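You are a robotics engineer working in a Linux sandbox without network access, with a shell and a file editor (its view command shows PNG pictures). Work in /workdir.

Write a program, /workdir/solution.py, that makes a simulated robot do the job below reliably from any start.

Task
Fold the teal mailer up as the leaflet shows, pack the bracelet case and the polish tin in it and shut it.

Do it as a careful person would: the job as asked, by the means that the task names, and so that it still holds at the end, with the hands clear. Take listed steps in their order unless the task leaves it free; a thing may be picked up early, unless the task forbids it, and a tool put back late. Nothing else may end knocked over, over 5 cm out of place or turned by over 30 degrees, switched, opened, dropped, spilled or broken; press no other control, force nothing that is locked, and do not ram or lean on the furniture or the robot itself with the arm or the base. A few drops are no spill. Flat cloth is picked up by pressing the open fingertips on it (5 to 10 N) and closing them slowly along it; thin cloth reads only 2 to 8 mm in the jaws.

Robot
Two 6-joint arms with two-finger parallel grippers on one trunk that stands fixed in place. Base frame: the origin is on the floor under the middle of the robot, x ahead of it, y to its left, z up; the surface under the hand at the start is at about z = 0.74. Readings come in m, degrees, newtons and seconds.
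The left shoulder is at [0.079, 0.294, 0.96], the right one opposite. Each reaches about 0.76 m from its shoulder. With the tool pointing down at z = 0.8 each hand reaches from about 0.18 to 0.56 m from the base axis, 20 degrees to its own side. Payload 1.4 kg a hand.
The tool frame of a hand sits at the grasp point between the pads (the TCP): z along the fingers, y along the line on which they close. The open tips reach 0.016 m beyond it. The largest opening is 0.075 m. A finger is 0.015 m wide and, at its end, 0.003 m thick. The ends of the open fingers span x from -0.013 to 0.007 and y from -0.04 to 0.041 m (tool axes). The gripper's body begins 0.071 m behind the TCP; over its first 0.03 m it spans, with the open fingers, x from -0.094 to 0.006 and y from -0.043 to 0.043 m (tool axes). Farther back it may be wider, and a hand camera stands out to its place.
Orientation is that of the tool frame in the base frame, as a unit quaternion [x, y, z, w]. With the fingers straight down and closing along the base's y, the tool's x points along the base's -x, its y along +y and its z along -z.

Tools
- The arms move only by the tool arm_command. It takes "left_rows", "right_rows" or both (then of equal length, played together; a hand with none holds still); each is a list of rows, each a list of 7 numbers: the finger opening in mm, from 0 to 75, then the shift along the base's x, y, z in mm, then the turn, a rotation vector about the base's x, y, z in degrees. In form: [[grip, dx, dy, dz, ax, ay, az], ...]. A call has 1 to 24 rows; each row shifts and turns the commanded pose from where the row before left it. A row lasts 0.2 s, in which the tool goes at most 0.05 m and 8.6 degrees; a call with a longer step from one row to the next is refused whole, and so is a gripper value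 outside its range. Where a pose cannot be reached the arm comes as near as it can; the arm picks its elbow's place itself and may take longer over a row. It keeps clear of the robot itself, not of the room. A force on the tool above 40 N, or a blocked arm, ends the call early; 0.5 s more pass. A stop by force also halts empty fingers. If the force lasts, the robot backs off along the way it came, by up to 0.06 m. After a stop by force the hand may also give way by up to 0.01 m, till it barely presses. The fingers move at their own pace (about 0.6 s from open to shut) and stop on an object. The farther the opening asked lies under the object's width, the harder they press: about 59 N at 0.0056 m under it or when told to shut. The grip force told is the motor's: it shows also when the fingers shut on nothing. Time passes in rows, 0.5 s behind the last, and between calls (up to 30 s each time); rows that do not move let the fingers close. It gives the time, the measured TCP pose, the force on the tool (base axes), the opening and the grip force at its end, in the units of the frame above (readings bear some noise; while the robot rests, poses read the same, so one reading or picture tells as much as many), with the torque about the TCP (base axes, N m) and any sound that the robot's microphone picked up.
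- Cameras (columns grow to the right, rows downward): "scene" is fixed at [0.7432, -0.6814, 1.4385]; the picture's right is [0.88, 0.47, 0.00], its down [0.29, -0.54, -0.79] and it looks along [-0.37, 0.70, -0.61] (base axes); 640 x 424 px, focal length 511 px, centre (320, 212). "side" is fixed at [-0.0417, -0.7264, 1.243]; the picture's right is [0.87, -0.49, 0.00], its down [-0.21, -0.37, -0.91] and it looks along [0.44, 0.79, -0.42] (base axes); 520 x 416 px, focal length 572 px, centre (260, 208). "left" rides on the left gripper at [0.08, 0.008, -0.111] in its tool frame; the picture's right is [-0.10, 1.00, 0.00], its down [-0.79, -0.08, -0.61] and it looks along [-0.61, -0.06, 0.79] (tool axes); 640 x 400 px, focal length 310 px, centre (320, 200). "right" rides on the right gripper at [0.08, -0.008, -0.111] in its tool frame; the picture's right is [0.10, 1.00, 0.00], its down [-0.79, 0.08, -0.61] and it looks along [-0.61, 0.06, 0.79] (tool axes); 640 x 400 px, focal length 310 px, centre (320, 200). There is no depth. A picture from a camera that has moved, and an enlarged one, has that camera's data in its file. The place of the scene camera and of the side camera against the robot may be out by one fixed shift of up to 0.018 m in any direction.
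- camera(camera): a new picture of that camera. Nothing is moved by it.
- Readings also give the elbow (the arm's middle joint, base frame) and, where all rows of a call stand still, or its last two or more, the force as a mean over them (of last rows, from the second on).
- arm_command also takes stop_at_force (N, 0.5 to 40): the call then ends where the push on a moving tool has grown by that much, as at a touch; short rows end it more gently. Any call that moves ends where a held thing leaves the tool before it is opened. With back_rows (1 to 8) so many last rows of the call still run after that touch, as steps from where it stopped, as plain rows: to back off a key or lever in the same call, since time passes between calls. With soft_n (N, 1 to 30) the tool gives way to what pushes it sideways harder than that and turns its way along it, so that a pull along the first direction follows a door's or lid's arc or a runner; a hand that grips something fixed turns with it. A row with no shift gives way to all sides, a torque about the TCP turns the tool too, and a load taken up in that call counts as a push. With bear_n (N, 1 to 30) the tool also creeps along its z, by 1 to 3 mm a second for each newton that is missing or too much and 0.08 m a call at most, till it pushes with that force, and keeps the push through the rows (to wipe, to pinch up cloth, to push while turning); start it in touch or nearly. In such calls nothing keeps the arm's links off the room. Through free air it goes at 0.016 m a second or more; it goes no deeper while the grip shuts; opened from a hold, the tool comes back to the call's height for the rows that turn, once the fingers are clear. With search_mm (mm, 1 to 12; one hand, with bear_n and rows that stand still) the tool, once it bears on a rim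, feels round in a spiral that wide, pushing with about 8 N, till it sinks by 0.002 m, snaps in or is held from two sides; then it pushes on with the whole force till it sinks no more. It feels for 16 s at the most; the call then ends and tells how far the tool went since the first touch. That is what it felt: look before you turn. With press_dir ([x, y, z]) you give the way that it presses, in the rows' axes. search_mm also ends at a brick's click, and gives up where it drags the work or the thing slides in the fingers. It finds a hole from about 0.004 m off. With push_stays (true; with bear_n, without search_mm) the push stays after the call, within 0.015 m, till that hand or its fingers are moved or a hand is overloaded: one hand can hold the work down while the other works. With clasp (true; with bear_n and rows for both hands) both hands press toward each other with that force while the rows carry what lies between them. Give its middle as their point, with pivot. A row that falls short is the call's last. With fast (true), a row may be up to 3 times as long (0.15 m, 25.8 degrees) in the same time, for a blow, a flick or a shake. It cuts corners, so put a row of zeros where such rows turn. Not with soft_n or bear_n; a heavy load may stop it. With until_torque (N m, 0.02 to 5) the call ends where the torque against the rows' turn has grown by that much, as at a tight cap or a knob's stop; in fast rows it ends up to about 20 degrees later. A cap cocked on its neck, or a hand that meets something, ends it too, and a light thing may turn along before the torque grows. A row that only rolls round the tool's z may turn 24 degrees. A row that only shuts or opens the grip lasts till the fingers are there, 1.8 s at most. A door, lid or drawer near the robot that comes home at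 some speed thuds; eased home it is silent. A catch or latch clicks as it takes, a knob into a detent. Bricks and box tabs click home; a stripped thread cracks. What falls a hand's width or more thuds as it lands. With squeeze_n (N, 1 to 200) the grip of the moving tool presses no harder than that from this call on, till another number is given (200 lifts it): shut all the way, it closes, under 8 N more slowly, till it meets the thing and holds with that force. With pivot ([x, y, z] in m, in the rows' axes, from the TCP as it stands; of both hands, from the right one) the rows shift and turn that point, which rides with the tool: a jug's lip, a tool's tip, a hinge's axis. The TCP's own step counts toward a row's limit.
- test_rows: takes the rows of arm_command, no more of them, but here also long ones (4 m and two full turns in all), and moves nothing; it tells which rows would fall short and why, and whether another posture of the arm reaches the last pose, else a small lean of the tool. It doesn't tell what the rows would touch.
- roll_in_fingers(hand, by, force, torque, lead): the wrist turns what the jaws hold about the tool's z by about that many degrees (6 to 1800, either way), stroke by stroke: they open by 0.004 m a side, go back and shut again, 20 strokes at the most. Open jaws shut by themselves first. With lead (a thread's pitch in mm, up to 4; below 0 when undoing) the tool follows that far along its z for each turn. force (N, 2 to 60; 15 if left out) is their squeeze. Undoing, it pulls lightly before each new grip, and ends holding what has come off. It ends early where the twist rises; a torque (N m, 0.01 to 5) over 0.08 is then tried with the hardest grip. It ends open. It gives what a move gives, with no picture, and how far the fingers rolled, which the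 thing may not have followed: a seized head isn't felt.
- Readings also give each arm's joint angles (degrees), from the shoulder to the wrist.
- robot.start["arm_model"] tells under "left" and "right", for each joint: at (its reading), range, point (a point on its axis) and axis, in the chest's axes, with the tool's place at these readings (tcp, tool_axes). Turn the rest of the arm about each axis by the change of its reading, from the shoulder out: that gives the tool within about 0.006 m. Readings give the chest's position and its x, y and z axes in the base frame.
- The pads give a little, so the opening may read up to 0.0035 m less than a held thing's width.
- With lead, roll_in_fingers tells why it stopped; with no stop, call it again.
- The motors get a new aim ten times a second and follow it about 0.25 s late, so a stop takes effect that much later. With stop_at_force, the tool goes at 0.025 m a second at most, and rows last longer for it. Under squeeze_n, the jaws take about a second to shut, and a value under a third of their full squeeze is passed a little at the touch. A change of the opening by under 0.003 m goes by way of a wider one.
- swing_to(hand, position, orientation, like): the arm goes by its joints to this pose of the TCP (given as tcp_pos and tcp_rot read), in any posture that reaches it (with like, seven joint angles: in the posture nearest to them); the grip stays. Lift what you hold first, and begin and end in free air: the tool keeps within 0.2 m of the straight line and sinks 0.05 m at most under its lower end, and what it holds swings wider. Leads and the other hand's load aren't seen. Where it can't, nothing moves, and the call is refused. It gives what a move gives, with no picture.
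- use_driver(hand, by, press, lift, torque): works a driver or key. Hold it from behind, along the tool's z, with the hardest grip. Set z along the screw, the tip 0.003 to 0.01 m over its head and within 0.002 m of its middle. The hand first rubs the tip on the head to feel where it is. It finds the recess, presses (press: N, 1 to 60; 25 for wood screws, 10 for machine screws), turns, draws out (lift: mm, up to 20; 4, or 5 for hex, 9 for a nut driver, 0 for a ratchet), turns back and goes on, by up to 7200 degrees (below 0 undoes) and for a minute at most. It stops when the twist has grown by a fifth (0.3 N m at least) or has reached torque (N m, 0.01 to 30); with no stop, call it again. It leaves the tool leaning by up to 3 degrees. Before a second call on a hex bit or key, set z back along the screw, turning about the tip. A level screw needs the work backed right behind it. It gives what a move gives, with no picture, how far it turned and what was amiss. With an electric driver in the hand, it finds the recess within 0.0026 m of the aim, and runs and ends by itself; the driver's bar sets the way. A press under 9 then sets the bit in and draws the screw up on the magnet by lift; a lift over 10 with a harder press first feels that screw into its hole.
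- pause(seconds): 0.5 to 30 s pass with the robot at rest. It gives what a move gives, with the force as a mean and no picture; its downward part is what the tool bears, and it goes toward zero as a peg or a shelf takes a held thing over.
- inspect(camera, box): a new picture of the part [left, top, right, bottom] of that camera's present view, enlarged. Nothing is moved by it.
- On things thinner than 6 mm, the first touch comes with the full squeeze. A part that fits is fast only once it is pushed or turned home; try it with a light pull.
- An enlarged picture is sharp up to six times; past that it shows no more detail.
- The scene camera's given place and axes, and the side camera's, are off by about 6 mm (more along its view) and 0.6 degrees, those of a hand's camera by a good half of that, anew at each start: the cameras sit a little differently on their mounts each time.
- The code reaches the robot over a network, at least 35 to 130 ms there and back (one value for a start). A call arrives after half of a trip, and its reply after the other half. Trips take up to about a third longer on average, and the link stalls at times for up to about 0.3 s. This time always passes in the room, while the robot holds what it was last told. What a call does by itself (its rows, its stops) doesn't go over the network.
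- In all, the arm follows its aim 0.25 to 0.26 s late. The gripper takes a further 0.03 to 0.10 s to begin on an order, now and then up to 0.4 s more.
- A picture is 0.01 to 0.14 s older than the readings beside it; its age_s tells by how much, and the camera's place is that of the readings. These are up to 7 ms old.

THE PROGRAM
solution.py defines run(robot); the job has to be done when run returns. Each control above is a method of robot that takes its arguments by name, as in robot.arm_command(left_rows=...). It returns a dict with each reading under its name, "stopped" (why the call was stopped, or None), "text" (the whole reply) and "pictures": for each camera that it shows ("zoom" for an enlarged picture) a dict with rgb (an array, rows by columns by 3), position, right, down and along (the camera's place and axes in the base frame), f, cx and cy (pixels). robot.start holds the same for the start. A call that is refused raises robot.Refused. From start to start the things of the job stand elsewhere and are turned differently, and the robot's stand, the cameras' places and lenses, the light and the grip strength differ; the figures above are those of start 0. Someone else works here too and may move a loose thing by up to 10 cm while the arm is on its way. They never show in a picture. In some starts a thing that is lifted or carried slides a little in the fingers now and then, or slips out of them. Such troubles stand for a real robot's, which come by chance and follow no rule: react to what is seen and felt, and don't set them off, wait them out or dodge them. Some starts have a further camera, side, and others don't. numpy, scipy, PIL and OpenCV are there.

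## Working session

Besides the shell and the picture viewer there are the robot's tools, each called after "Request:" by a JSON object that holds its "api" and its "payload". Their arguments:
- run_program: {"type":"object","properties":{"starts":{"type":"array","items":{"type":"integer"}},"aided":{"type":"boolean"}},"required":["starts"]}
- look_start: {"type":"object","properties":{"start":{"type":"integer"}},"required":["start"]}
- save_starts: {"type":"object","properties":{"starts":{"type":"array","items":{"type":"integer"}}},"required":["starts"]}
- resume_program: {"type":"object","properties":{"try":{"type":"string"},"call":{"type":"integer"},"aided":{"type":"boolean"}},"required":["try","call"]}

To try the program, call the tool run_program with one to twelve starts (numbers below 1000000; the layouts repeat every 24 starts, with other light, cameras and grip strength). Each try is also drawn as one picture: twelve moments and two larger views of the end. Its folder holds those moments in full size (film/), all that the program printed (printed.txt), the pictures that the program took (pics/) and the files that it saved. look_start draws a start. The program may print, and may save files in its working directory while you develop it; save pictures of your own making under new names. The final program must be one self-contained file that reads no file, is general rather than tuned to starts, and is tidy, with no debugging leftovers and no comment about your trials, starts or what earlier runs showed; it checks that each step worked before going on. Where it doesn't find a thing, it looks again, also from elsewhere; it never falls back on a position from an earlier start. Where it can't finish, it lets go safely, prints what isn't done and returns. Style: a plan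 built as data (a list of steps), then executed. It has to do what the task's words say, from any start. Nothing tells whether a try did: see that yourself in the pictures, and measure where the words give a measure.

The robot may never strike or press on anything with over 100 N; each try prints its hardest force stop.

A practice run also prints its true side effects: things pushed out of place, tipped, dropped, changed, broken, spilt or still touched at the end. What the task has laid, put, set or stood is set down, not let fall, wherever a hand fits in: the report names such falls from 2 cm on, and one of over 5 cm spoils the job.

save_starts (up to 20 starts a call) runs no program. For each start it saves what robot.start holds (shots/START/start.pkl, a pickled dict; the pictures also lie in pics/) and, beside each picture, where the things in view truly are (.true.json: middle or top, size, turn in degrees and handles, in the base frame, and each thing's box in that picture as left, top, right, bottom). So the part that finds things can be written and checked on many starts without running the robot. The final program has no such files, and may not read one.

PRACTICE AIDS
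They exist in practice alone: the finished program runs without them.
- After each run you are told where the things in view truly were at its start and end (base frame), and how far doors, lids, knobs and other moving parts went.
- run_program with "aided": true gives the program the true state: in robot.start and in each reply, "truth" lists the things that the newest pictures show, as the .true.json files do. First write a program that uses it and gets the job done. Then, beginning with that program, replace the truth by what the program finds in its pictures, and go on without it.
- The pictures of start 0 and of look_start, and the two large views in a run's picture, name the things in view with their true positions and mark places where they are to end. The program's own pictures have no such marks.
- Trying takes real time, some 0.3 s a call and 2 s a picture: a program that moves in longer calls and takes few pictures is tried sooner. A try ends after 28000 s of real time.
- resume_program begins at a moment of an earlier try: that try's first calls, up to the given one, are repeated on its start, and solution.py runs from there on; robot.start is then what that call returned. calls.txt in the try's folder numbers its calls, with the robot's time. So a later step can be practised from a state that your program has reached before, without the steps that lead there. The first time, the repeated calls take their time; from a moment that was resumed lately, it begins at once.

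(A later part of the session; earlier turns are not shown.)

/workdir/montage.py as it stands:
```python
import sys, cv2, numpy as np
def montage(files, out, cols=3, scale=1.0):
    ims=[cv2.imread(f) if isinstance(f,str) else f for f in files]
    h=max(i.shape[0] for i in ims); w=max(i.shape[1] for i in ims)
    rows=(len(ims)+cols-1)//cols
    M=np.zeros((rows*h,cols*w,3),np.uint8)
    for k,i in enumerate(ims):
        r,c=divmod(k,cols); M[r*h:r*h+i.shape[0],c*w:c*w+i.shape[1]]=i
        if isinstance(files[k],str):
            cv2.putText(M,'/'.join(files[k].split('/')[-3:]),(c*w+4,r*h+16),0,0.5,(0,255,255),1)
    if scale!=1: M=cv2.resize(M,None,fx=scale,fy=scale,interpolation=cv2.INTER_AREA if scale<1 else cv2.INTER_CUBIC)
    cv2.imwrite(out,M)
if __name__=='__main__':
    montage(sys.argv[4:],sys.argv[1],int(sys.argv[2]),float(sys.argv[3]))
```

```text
truly, at the start (base frame, m): teal mailer middle [0.475, -0.143, 0.741], turned 146.0 degrees; bracelet case middle [0.651, 0.157, 0.748], turned -69.0 degrees; teal mailer inside top [0.474, -0.144, 0.742], turned 146.0 degrees; polish tin middle [0.382, -0.392, 0.75], turned 131.0 degrees; teal mailer right lid wing middle [0.285, -0.24, 0.741], turned to 0.0 degrees (shut 90.0, open 0.0); teal mailer lid middle [0.374, -0.295, 0.741], turned to -0.0 degrees (shut 90.0, open 0.0); teal mailer lid flap middle [0.326, -0.366, 0.741], turned to -0.0 degrees (shut 90.0, open 0.0); teal mailer back wall middle [0.423, -0.22, 0.741], turned to 0.0 degrees (shut 90.0, open 0.0); teal mailer right back ear middle [0.329, -0.156, 0.741], turned to 0.0 degrees (shut 90.0, open 0.0); teal mailer left lid wing middle [0.458, -0.355, 0.741], turned to 0.0 degrees (shut 90.0, open 0.0); teal mailer left back ear middle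 [0.519, -0.282, 0.741], turned to 0.0 degrees (shut 90.0, open 0.0); teal mailer right side middle [0.379, -0.079, 0.741], turned to -0.0 degrees (shut 90.0, open 0.0); teal mailer left side middle [0.57, -0.206, 0.741], turned to 0.0 degrees (shut 90.0, open 0.0); teal mailer right front ear middle [0.43, -0.003, 0.741], turned to -0.0 degrees (shut 90.0, open 0.0); teal mailer front wall middle [0.526, -0.065, 0.741], turned to -0.0 degrees (shut 90.0, open 0.0); teal mailer wall top middle [0.543, -0.039, 0.741], turned to -0.0 degrees (shut 90.0, open 0.0)
truly, at the end (base frame, m): teal mailer middle [0.173, 0.178, 0.075], turned 42.0 degrees; bracelet case middle [0.407, 0.352, 0.748], turned 0.0 degrees; polish tin middle [0.526, 0.329, 0.748], turned -167.0 degrees
truly, parts that move: teal mailer right lid wing turns from 90 (shut) to 0 (open) degrees: 0 at the start, 0 to 0 on the way, 0 at the end; teal mailer lid turns from 90 (shut) to 0 (open) degrees: -0 at the start, -0.7 to -0 on the way, -0.4 at the end; teal mailer lid flap turns from 90 (shut) to 0 (open) degrees: -0 at the start, -0 to -0 on the way, -0 at the end; teal mailer back wall turns from 90 (shut) to 0 (open) degrees: 0 at the start, -0.1 to 0.3 on the way, 0.2 at the end; teal mailer right back ear turns from 90 (shut) to 0 (open) degrees: 0 at the start, 0 to 0 on the way, -0 at the end; teal mailer left lid wing turns from 90 (shut) to 0 (open) degrees: 0 at the start, 0 to 1.3 on the way, 1.3 at the end; teal mailer left back ear turns from 90 (shut) to 0 (open) degrees: 0 at the start, 0 to 0.1 on the way, 0.1 at the end; teal mailer right side turns from 90 (shut) to 0 (open) degrees: -0 at the start, -0.9 to -0 on the way, -0.9 at the end
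Could not fold the near side up: the near side could not be seen.
Not done: fold the near side up; draw the blank within reach; lift the far wing; fold the far side up; set the near side upright; fold the near front ear in; fold the far front ear in; fold the near back ear in; fold the far back ear in; lift the front wall; straighten the far side; straighten the near side; fold the front wall up; crease the wall top; roll the inner wall over the ears; click the tabs home; fold the far wing; slide the tray along; fold the near wing; lift the back wall; fold the flap; fold the back wall up; pack the bracelet case; pack the polish tin; lead the lid over and tuck the flap in; press the lid shut.

start 122: the program ran to its end; ended at 899 s after 612 calls; force stops 0; side effects: none; picture: runs/083_start122/film.png
truly, at the start (base frame, m): teal mailer middle [0.498, 0.006, 0.741], turned 172.0 degrees; bracelet case middle [0.462, 0.305, 0.748], turned 80.0 degrees; teal mailer inside top [0.497, 0.005, 0.742], turned 172.0 degrees; polish tin middle [0.323, -0.316, 0.748], turned -149.0 degrees; teal mailer right front ear middle [0.397, 0.112, 0.741], turned to -0.0 degrees (shut 90.0, open 0.0); teal mailer right side middle [0.384, 0.022, 0.741], turned to -0.0 degrees (shut 90.0, open 0.0); teal mailer right lid wing middle [0.369, -0.164, 0.741], turned to 0.0 degrees (shut 90.0, open 0.0); teal mailer right back ear middle [0.372, -0.069, 0.741], turned to 0.0 degrees (shut 90.0, open 0.0); teal mailer front wall middle [0.511, 0.098, 0.741], turned to -0.0 degrees (shut 90.0, open 0.0); teal mailer wall top middle [0.515, 0.129, 0.741], turned to -0.0 degrees (shut 90.0, open 0.0); teal mailer lid middle [0.472, -0.175, 0.741], turned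 to -0.0 degrees (shut 90.0, open 0.0); teal mailer inner wall middle [0.519, 0.159, 0.741], turned to -0.0 degrees (shut 90.0, open 0.0); teal mailer back wall middle [0.484, -0.087, 0.741], turned to -0.0 degrees (shut 90.0, open 0.0); teal mailer lid flap middle [0.46, -0.26, 0.741], turned to -0.0 degrees (shut 90.0, open 0.0); teal mailer left lid wing middle [0.574, -0.193, 0.741], turned to 0.0 degrees (shut 90.0, open 0.0); teal mailer left front ear middle [0.624, 0.08, 0.741], turned to -0.0 degrees (shut 90.0, open 0.0)
truly, at the end (base frame, m): teal mailer middle [0.414, 0.136, 0.741], turned -177.0 degrees; teal mailer wall top middle [0.411, 0.198, 0.798], turned to 88.4 degrees (shut 90.0, open 0.0); teal mailer front wall middle [0.411, 0.2, 0.77], turned to 89.5 degrees (shut 90.0, open 0.0); teal mailer inner wall middle [0.411, 0.195, 0.77], turned to 90.9 degrees (shut 90.0, open 0.0); teal mailer lid flap middle [0.412, 0.192, 0.768], turned to 85.1 degrees (shut 90.0, open 0.0); teal mailer right lid wing middle [0.334, 0.129, 0.774], turned to 95.5 degrees (shut 90.0, open 0.0); teal mailer right side middle [0.328, 0.132, 0.77], turned to 90.0 degrees (shut 90.0, open 0.0); teal mailer lid middle [0.414, 0.13, 0.795], turned to 94.7 degrees (shut 90.0, open 0.0); teal mailer left side middle [0.5, 0.14, 0.77], turned to 90.4 degrees (shut 90.0, open 0.0); teal mailer back wall middle [0.417, 0.07, 0.77], turned to 88.0 degrees (shut 90.0, open 0.0); copper face plate middle [0.45, -0.65, 0.747], turned -90.0 degrees
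truly, parts that move: teal mailer right front ear turns from 90 (shut) to 0 (open) degrees: -0 at the start, -10.7 to 156.8 on the way, 89.6 at the end; teal mailer right side turns from 90 (shut) to 0 (open) degrees: -0 at the start, -0.1 to 146.1 on the way, 90 at the end; teal mailer right lid wing turns from 90 (shut) to 0 (open) degrees: 0 at the start, 0 to 164.6 on the way, 95.5 at the end; teal mailer right back ear turns from 90 (shut) to 0 (open) degrees: 0 at the start, -10.9 to 155.2 on the way, 89.5 at the end; teal mailer front wall turns from 90 (shut) to 0 (open) degrees: -0 at the start, -0.1 to 90.9 on the way, 89.5 at the end; teal mailer wall top turns from 90 (shut) to 0 (open) degrees: -0 at the start, -0 to 103 on the way, 88.4 at the end; teal mailer lid turns from 90 (shut) to 0 (open) degrees: -0 at the start, -1.6 to 94.8 on the way, 94.7 at the end; teal mailer inner wall turns from 90 (shut) to 0 (open) degrees: -0 at the start, -0.1 to 110 on the way, 90.9 at the end
The mailer is folded, packed and shut.

start 123: the program ran to its end; ended at 921 s after 612 calls; force stops 0; side effects: none; picture: runs/083_start123/film.png
truly, at the start (base frame, m): teal mailer middle [0.488, -0.144, 0.741], turned 168.0 degrees; bracelet case middle [0.516, 0.311, 0.748], turned -57.0 degrees; teal mailer inside top [0.488, -0.145, 0.742], turned 168.0 degrees; polish tin middle [0.368, -0.356, 0.75], turned -71.0 degrees; teal mailer lid flap middle [0.433, -0.406, 0.741], turned to 0.0 degrees (shut 90.0, open 0.0); teal mailer right lid wing middle [0.348, -0.304, 0.741], turned to 0.0 degrees (shut 90.0, open 0.0); teal mailer lid middle [0.45, -0.322, 0.741], turned to -0.0 degrees (shut 90.0, open 0.0); teal mailer right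 back ear middle [0.357, -0.21, 0.741], turned to 0.0 degrees (shut 90.0, open 0.0); teal mailer back wall middle [0.469, -0.235, 0.741], turned to -0.0 degrees (shut 90.0, open 0.0); teal mailer left lid wing middle [0.551, -0.347, 0.741], turned to 0.0 degrees (shut 90.0, open 0.0)
truly, at the end (base frame, m): teal mailer middle [0.424, 0.139, 0.741], turned -179.0 degrees; teal mailer wall top middle [0.423, 0.202, 0.798], turned to 88.7 degrees (shut 90.0, open 0.0); teal mailer front wall middle [0.423, 0.204, 0.77], turned to 89.5 degrees (shut 90.0, open 0.0); teal mailer inner wall middle [0.423, 0.199, 0.77], turned to 90.6 degrees (shut 90.0, open 0.0); teal mailer lid flap middle [0.423, 0.195, 0.768], turned to 85.2 degrees (shut 90.0, open 0.0); teal mailer right side middle [0.338, 0.138, 0.77], turned to 89.6 degrees (shut 90.0, open 0.0); teal mailer right lid wing middle [0.343, 0.135, 0.774], turned to 93.5 degrees (shut 90.0, open 0.0); teal mailer lid middle [0.424, 0.134, 0.795], turned to 94.7 degrees (shut 90.0, open 0.0); teal mailer left side middle [0.51, 0.141, 0.77], turned to 90.3 degrees (shut 90.0, open 0.0); teal mailer right back ear middle [0.369, 0.076, 0.769], turned to 89.5 degrees (shut 90.0, open 0.0); teal mailer back wall middle [0.426, 0.074, 0.77], turned to 88.0 degrees (shut 90.0, open 0.0)
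truly, parts that move: teal mailer lid flap turns from 90 (shut) to 0 (open) degrees: 0 at the start, 0 to 119.3 on the way, 85.2 at the end; teal mailer right lid wing turns from 90 (shut) to 0 (open) degrees: 0 at the start, 0 to 158 on the way, 93.5 at the end; teal mailer lid turns from 90 (shut) to 0 (open) degrees: -0 at the start, -0.9 to 94.8 on the way, 94.7 at the end; teal mailer right back ear turns from 90 (shut) to 0 (open) degrees: 0 at the start, -13.1 to 151.8 on the way, 89.5 at the end; teal mailer back wall turns from 90 (shut) to 0 (open) degrees: -0 at the start, -11.4 to 90.5 on the way, 88 at the end; teal mailer left lid wing turns from 90 (shut) to 0 (open) degrees: 0 at the start, 0 to 164.3 on the way, 97.3 at the end; teal mailer right front ear turns from 90 (shut) to 0 (open) degrees: 0 at the start, -12.9 to 162.1 on the way, 89.6 at the end; teal mailer inner wall turns from 90 (shut) to 0 (open) degrees: -0 at the start, -0.1 to 106.2 on the way, 90.6 at the end
The mailer is folded, packed and shut.
```

```bash
cd /workdir; ls runs/083_start121/pics | grep png | sed -n 1,60p | tr '\n' ' '; sed -n 1,175p runs/083_start121/calls.txt | awk '{printf "%s:%d:%s ", $1,$2,substr($4,1,1)}'
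```

```text
000_left.png 000_right.png 000_scene.png 000_side.png 001_scene.png 002_side.png 003_zoom.png 004_zoom.png 005_left.png 006_zoom.png 007_right.png 010_left.png 011_right.png 013_left.png 014_right.png 017_left.png 018_right.png 020_scene.png 021_side.png 022_scene.png 023_side.png 024_left.png 025_right.png 026_scene.png 027_side.png 028_left.png 029_right.png 034_left.png 036_left.png 038_left.png 048_left.png 049_left.png 060_left.png 062_right.png 065_right.png 075_right.png 076_right.png 086_right.png 090_left.png 092_left.png 103_left.png 104_left.png 115_left.png 117_zoom.png 120_left.png 122_right.png 137_zoom.png 138_zoom.png 139_scene.png 140_zoom.png 142_left.png 144_right.png 158_zoom.png 159_zoom.png 160_scene.png 161_side.png 162_zoom.png 164_left.png 165_zoom.png 166_zoom.png 1:0:c 2:0:c 3:1:i 4:1:i 5:1:c 6:2:i 7:2:c 8:5:a 9:5:c 10:6:c 11:8:a 12:9:c 13:9:c 14:11:a 15:11:c 16:11:c 17:14:a 18:14:c 19:15:c 20:15:c 21:15:c 22:16:c 23:16:c 24:17:c 25:17:c 26:17:c 27:17:c 28:21:a 29:24:a 30:25:a 31:25:c 32:27:a 33:28:c 34:29:a 35:29:c 36:30:a 37:31:a 38:33:a 39:34:a 40:36:a 41:36:a 42:39:a 43:40:c 44:40:c 45:41:a 46:42:a 47:43:a 48:44:a 49:45:a 50:47:a 51:48:a 52:49:a 53:49:c 54:51:a 55:51:c 56:52:a 57:53:c 58:54:a 59:55:a 60:57:a 61:58:a 62:59:a 63:60:a 64:63:a 65:63:c 66:63:c 67:64:a 68:65:a 69:66:a 70:67:a 71:68:a 72:70:a 73:71:a 74:72:a 75:72:c 76:75:a 77:78:a 78:78:c 79:79:a 80:80:c 81:81:a 82:82:a 83:84:a 84:85:a 85:86:a 86:87:a 87:93:a 88:93:c 89:96:c 90:97:a 91:98:a 92:99:a 93:100:a 94:101:a 95:103:a 96:104:a 97:105:a 98:106:c 99:106:a 100:107:i 101:110:a 102:110:c 103:112:a 104:112:c 105:114:a 106:115:a 107:118:a 108:120:a 109:121:a 110:125:a 111:127:a 112:128:a 113:130:a 114:131:a 115:133:a 116:133:i 117:133:i 118:134:c 119:134:i 120:137:a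 121:137:c 122:139:a 123:140:c 124:142:a 125:143:a 126:145:a 127:148:a 128:149:a 129:151:a 130:152:a 131:153:a 132:154:a 133:155:a 134:157:a 135:157:i 136:158:i 137:158:c 138:158:c 139:159:i 140:162:a 141:162:c 142:163:i 143:163:i 144:163:c 145:164:i 146:164:c 147:166:a 148:166:a 149:167:a 150:168:a 151:169:a 152:170:a 153:170:a 154:171:a 155:173:a 156:174:a 157:175:a 158:176:a 159:177:a 160:179:a 161:181:a 162:181:c 163:182:a 164:183:c 165:184:a 166:184:a 167:185:a 168:186:a 169:187:a 170:188:a 171:189:a 172:189:a 173:191:a 174:192:a 175:193:a 
```

View /workdir/runs/083_start121/film.png

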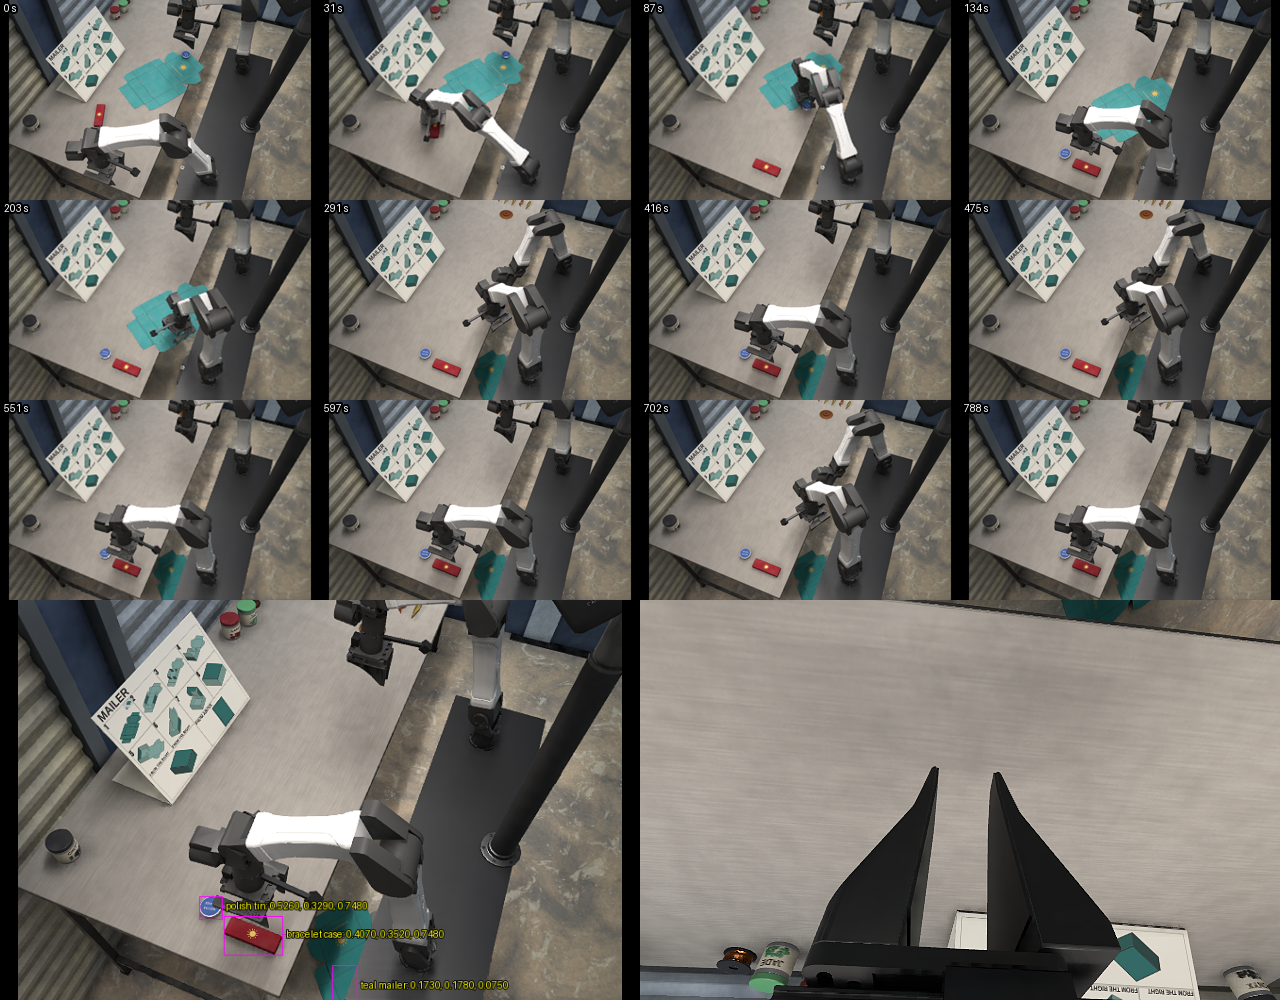

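View /workdir/runs/083_start117/film.png

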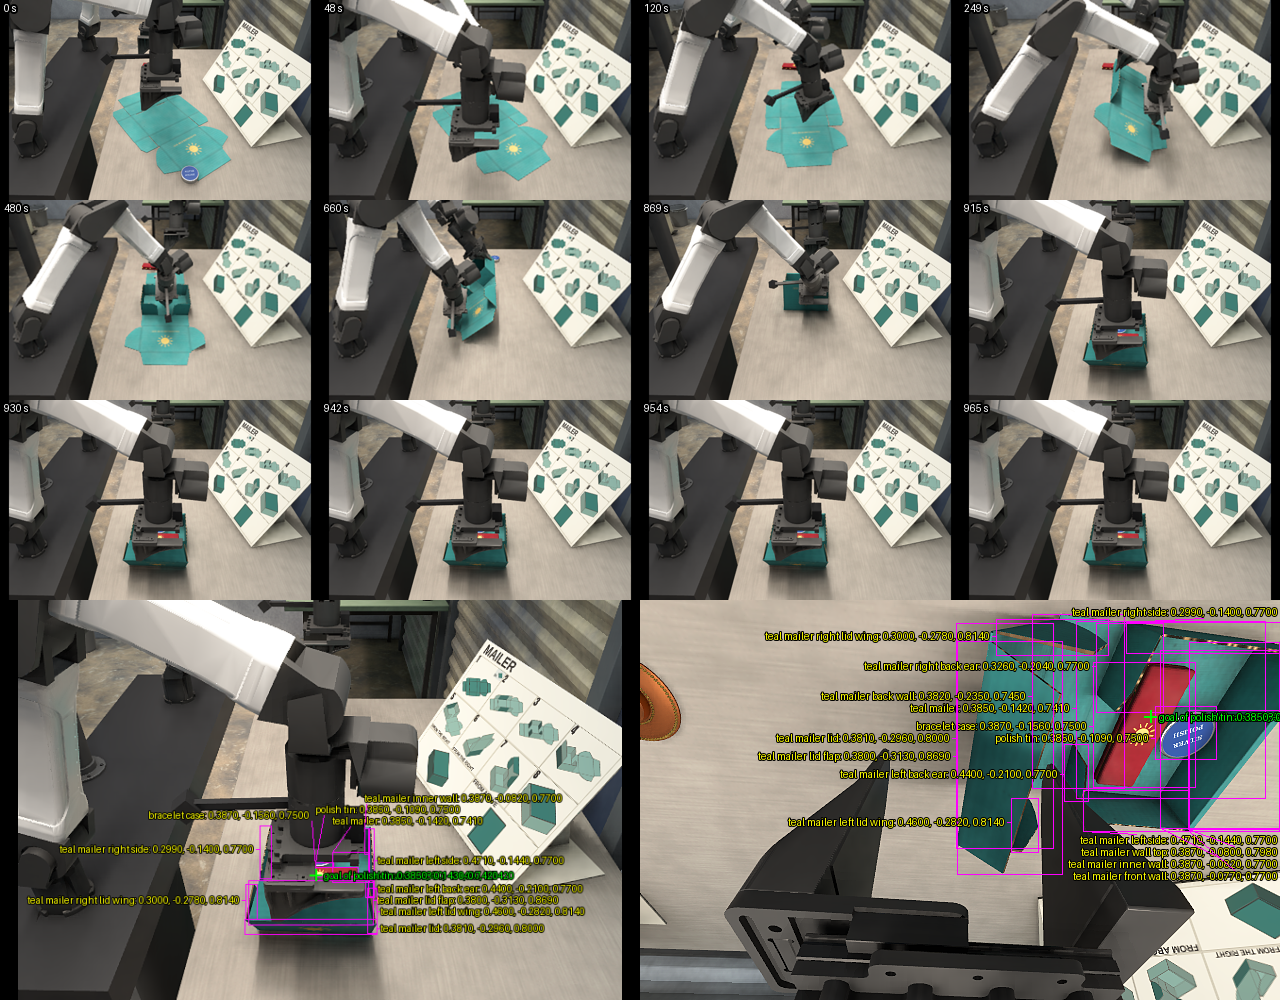

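```bash
cd /workdir && P=runs/083_start121/pics; python3 montage.py pics/m.png 4 0.6 $P/117_zoom.png $P/120_left.png $P/122_right.png $P/137_zoom.png $P/138_zoom.png $P/139_scene.png $P/140_zoom.png $P/142_left.png $P/158_zoom.png $P/160_scene.png $P/161_side.png $P/164_left.png; ls runs/083_start117/pics | grep png | awk -F_ '$1>520 && $1<720' | tr '\n' ' '; sed -n 490,640p runs/083_start117/calls.txt | awk '{printf "%s:%d:%s ", $1,$2,substr($4,1,1)}'
```

```text
522_right.png 542_right.png 548_right.png 560_left.png 561_zoom.png 562_zoom.png 565_left.png 567_left.png 575_left.png 576_left.png 585_left.png 586_left.png 589_left.png 591_left.png 599_left.png 600_left.png 608_left.png 609_left.png 611_left.png 615_right.png 616_zoom.png 617_zoom.png 618_scene.png 619_side.png 620_zoom.png 621_right.png 630_left.png 631_zoom.png 632_zoom.png 633_scene.png 634_side.png 635_zoom.png 646_zoom.png 647_zoom.png 648_left.png 656_zoom.png 657_zoom.png 658_left.png 659_scene.png 660_side.png 661_zoom.png 662_scene.png 663_side.png 664_zoom.png 665_scene.png 666_side.png 667_zoom.png 668_scene.png 669_side.png 670_zoom.png 678_zoom.png 679_zoom.png 680_scene.png 681_zoom.png 682_side.png 683_zoom.png 684_scene.png 685_side.png 686_zoom.png 687_scene.png 688_side.png 689_zoom.png 690_scene.png 691_zoom.png 692_side.png 693_zoom.png 701_zoom.png 702_zoom.png 703_scene.png 704_zoom.png 705_side.png 706_zoom.png 707_scene.png 708_side.png 709_zoom.png 710_scene.png 711_side.png 712_zoom.png 713_scene.png 714_side.png 715_zoom.png 490:762:a 491:764:a 492:764:c 493:768:a 494:769:a 495:770:a 496:772:a 497:772:c 498:774:a 499:775:a 500:776:a 501:779:a 502:780:a 503:787:p 504:789:a 505:791:a 506:793:a 507:794:a 508:796:a 509:796:c 510:796:i 511:796:i 512:798:a 513:800:a 514:800:c 515:801:a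 516:801:c 517:803:a 518:804:a 519:805:a 520:806:a 521:808:a 522:809:a 523:811:a 524:811:c 525:811:c 526:812:a 527:813:a 528:815:a 529:816:a 530:817:a 531:819:a 532:820:a 533:820:c 534:820:c 535:821:a 536:824:a 537:824:c 538:825:a 539:825:c 540:826:a 541:827:a 542:829:a 543:830:a 544:831:a 545:832:a 546:836:a 547:836:c 548:836:c 549:837:a 550:838:a 551:840:a 552:841:a 553:842:a 554:844:a 555:845:a 556:845:c 557:846:c 558:849:a 559:849:c 560:851:a 561:852:a 562:854:a 563:854:c 564:854:i 565:854:i 566:855:c 567:855:c 568:855:i 569:855:c 570:858:a 571:861:a 572:862:a 573:863:a 574:864:a 575:865:a 576:866:a 577:868:a 578:868:c 579:868:i 580:868:i 581:869:c 582:869:c 583:869:i 584:870:a 585:871:a 586:872:a 587:873:a 588:874:a 589:875:a 590:877:a 591:877:a 592:879:a 593:880:a 594:880:i 595:881:i 596:881:c 597:883:a 598:884:a 599:885:a 600:889:p 601:892:a 602:895:a 603:896:a 604:896:i 605:897:i 606:897:c 607:899:c 608:899:c 609:899:i 610:900:c 611:900:c 612:900:i 613:901:c 614:901:c 615:902:i 616:902:c 617:902:c 618:903:i 619:904:a 620:905:a 621:906:a 622:908:a 623:909:a 624:910:a 625:912:a 626:912:i 627:912:i 628:913:c 629:913:i 630:914:c 631:914:i 632:914:c 633:915:c 634:915:i 635:915:c 636:916:c 637:916:i 638:917:c 639:917:i 640:917:c 
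```

View /workdir/pics/m.png

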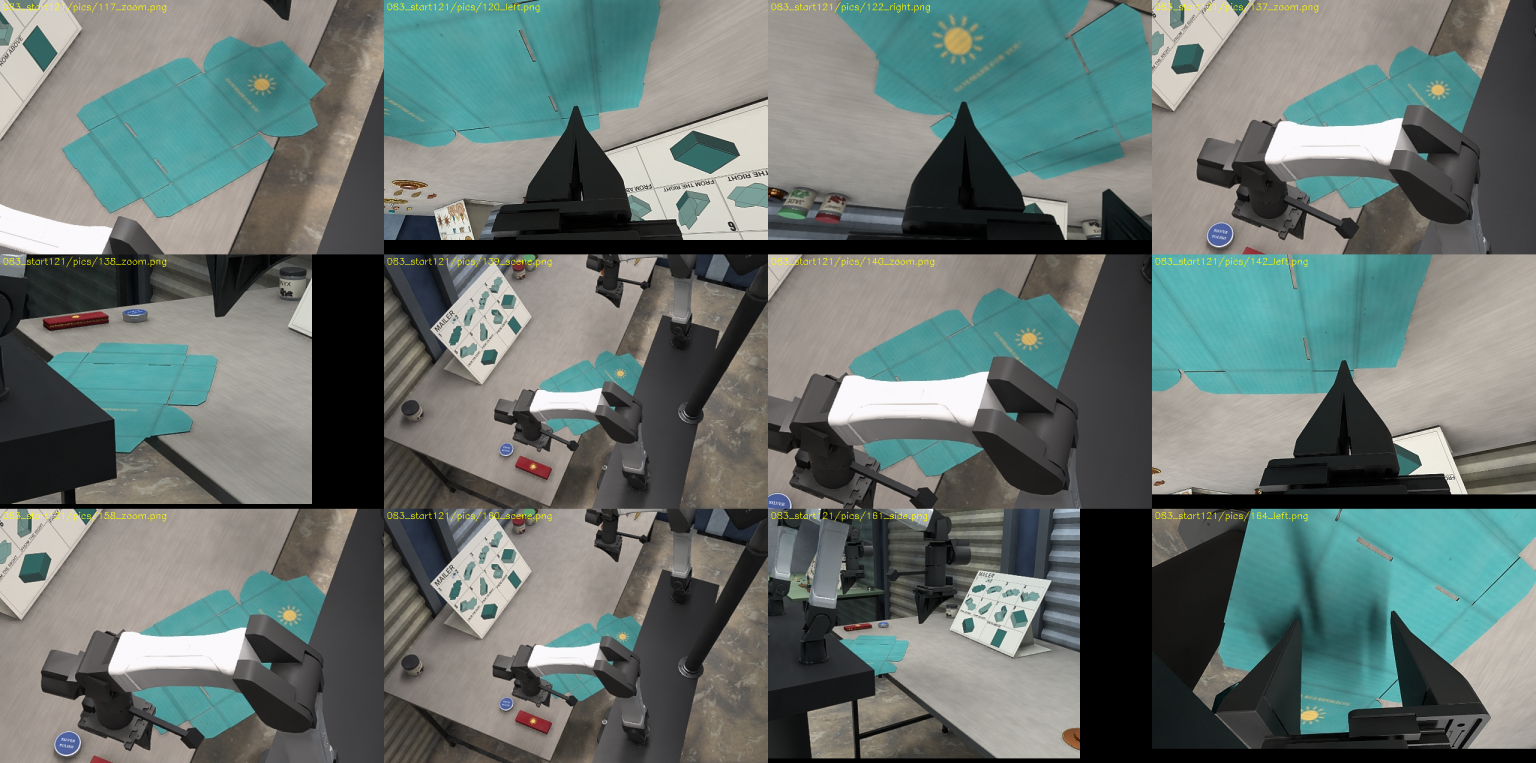

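```bash
cd /workdir && P=runs/083_start117/pics; python3 montage.py pics/m.png 4 0.6 $P/542_right.png $P/548_right.png $P/560_left.png $P/561_zoom.png $P/562_zoom.png $P/609_left.png $P/611_left.png $P/615_right.png $P/617_zoom.png $P/621_right.png $P/632_zoom.png $P/647_zoom.png; ls runs/083_start115/pics | grep png | tail -14 | tr '\n' ' '; ls runs/083_start117/pics | grep png | awk -F_ '$1>470 && $1<545' | tr '\n' ' '
```

```text
623_right.png 634_zoom.png 635_zoom.png 636_right.png 637_right.png 639_scene.png 640_side.png 642_right.png 653_zoom.png 654_zoom.png 655_right.png 656_right.png 658_scene.png 659_side.png 481_right.png 486_right.png 500_right.png 504_left.png 516_left.png 522_right.png 542_right.png 
```

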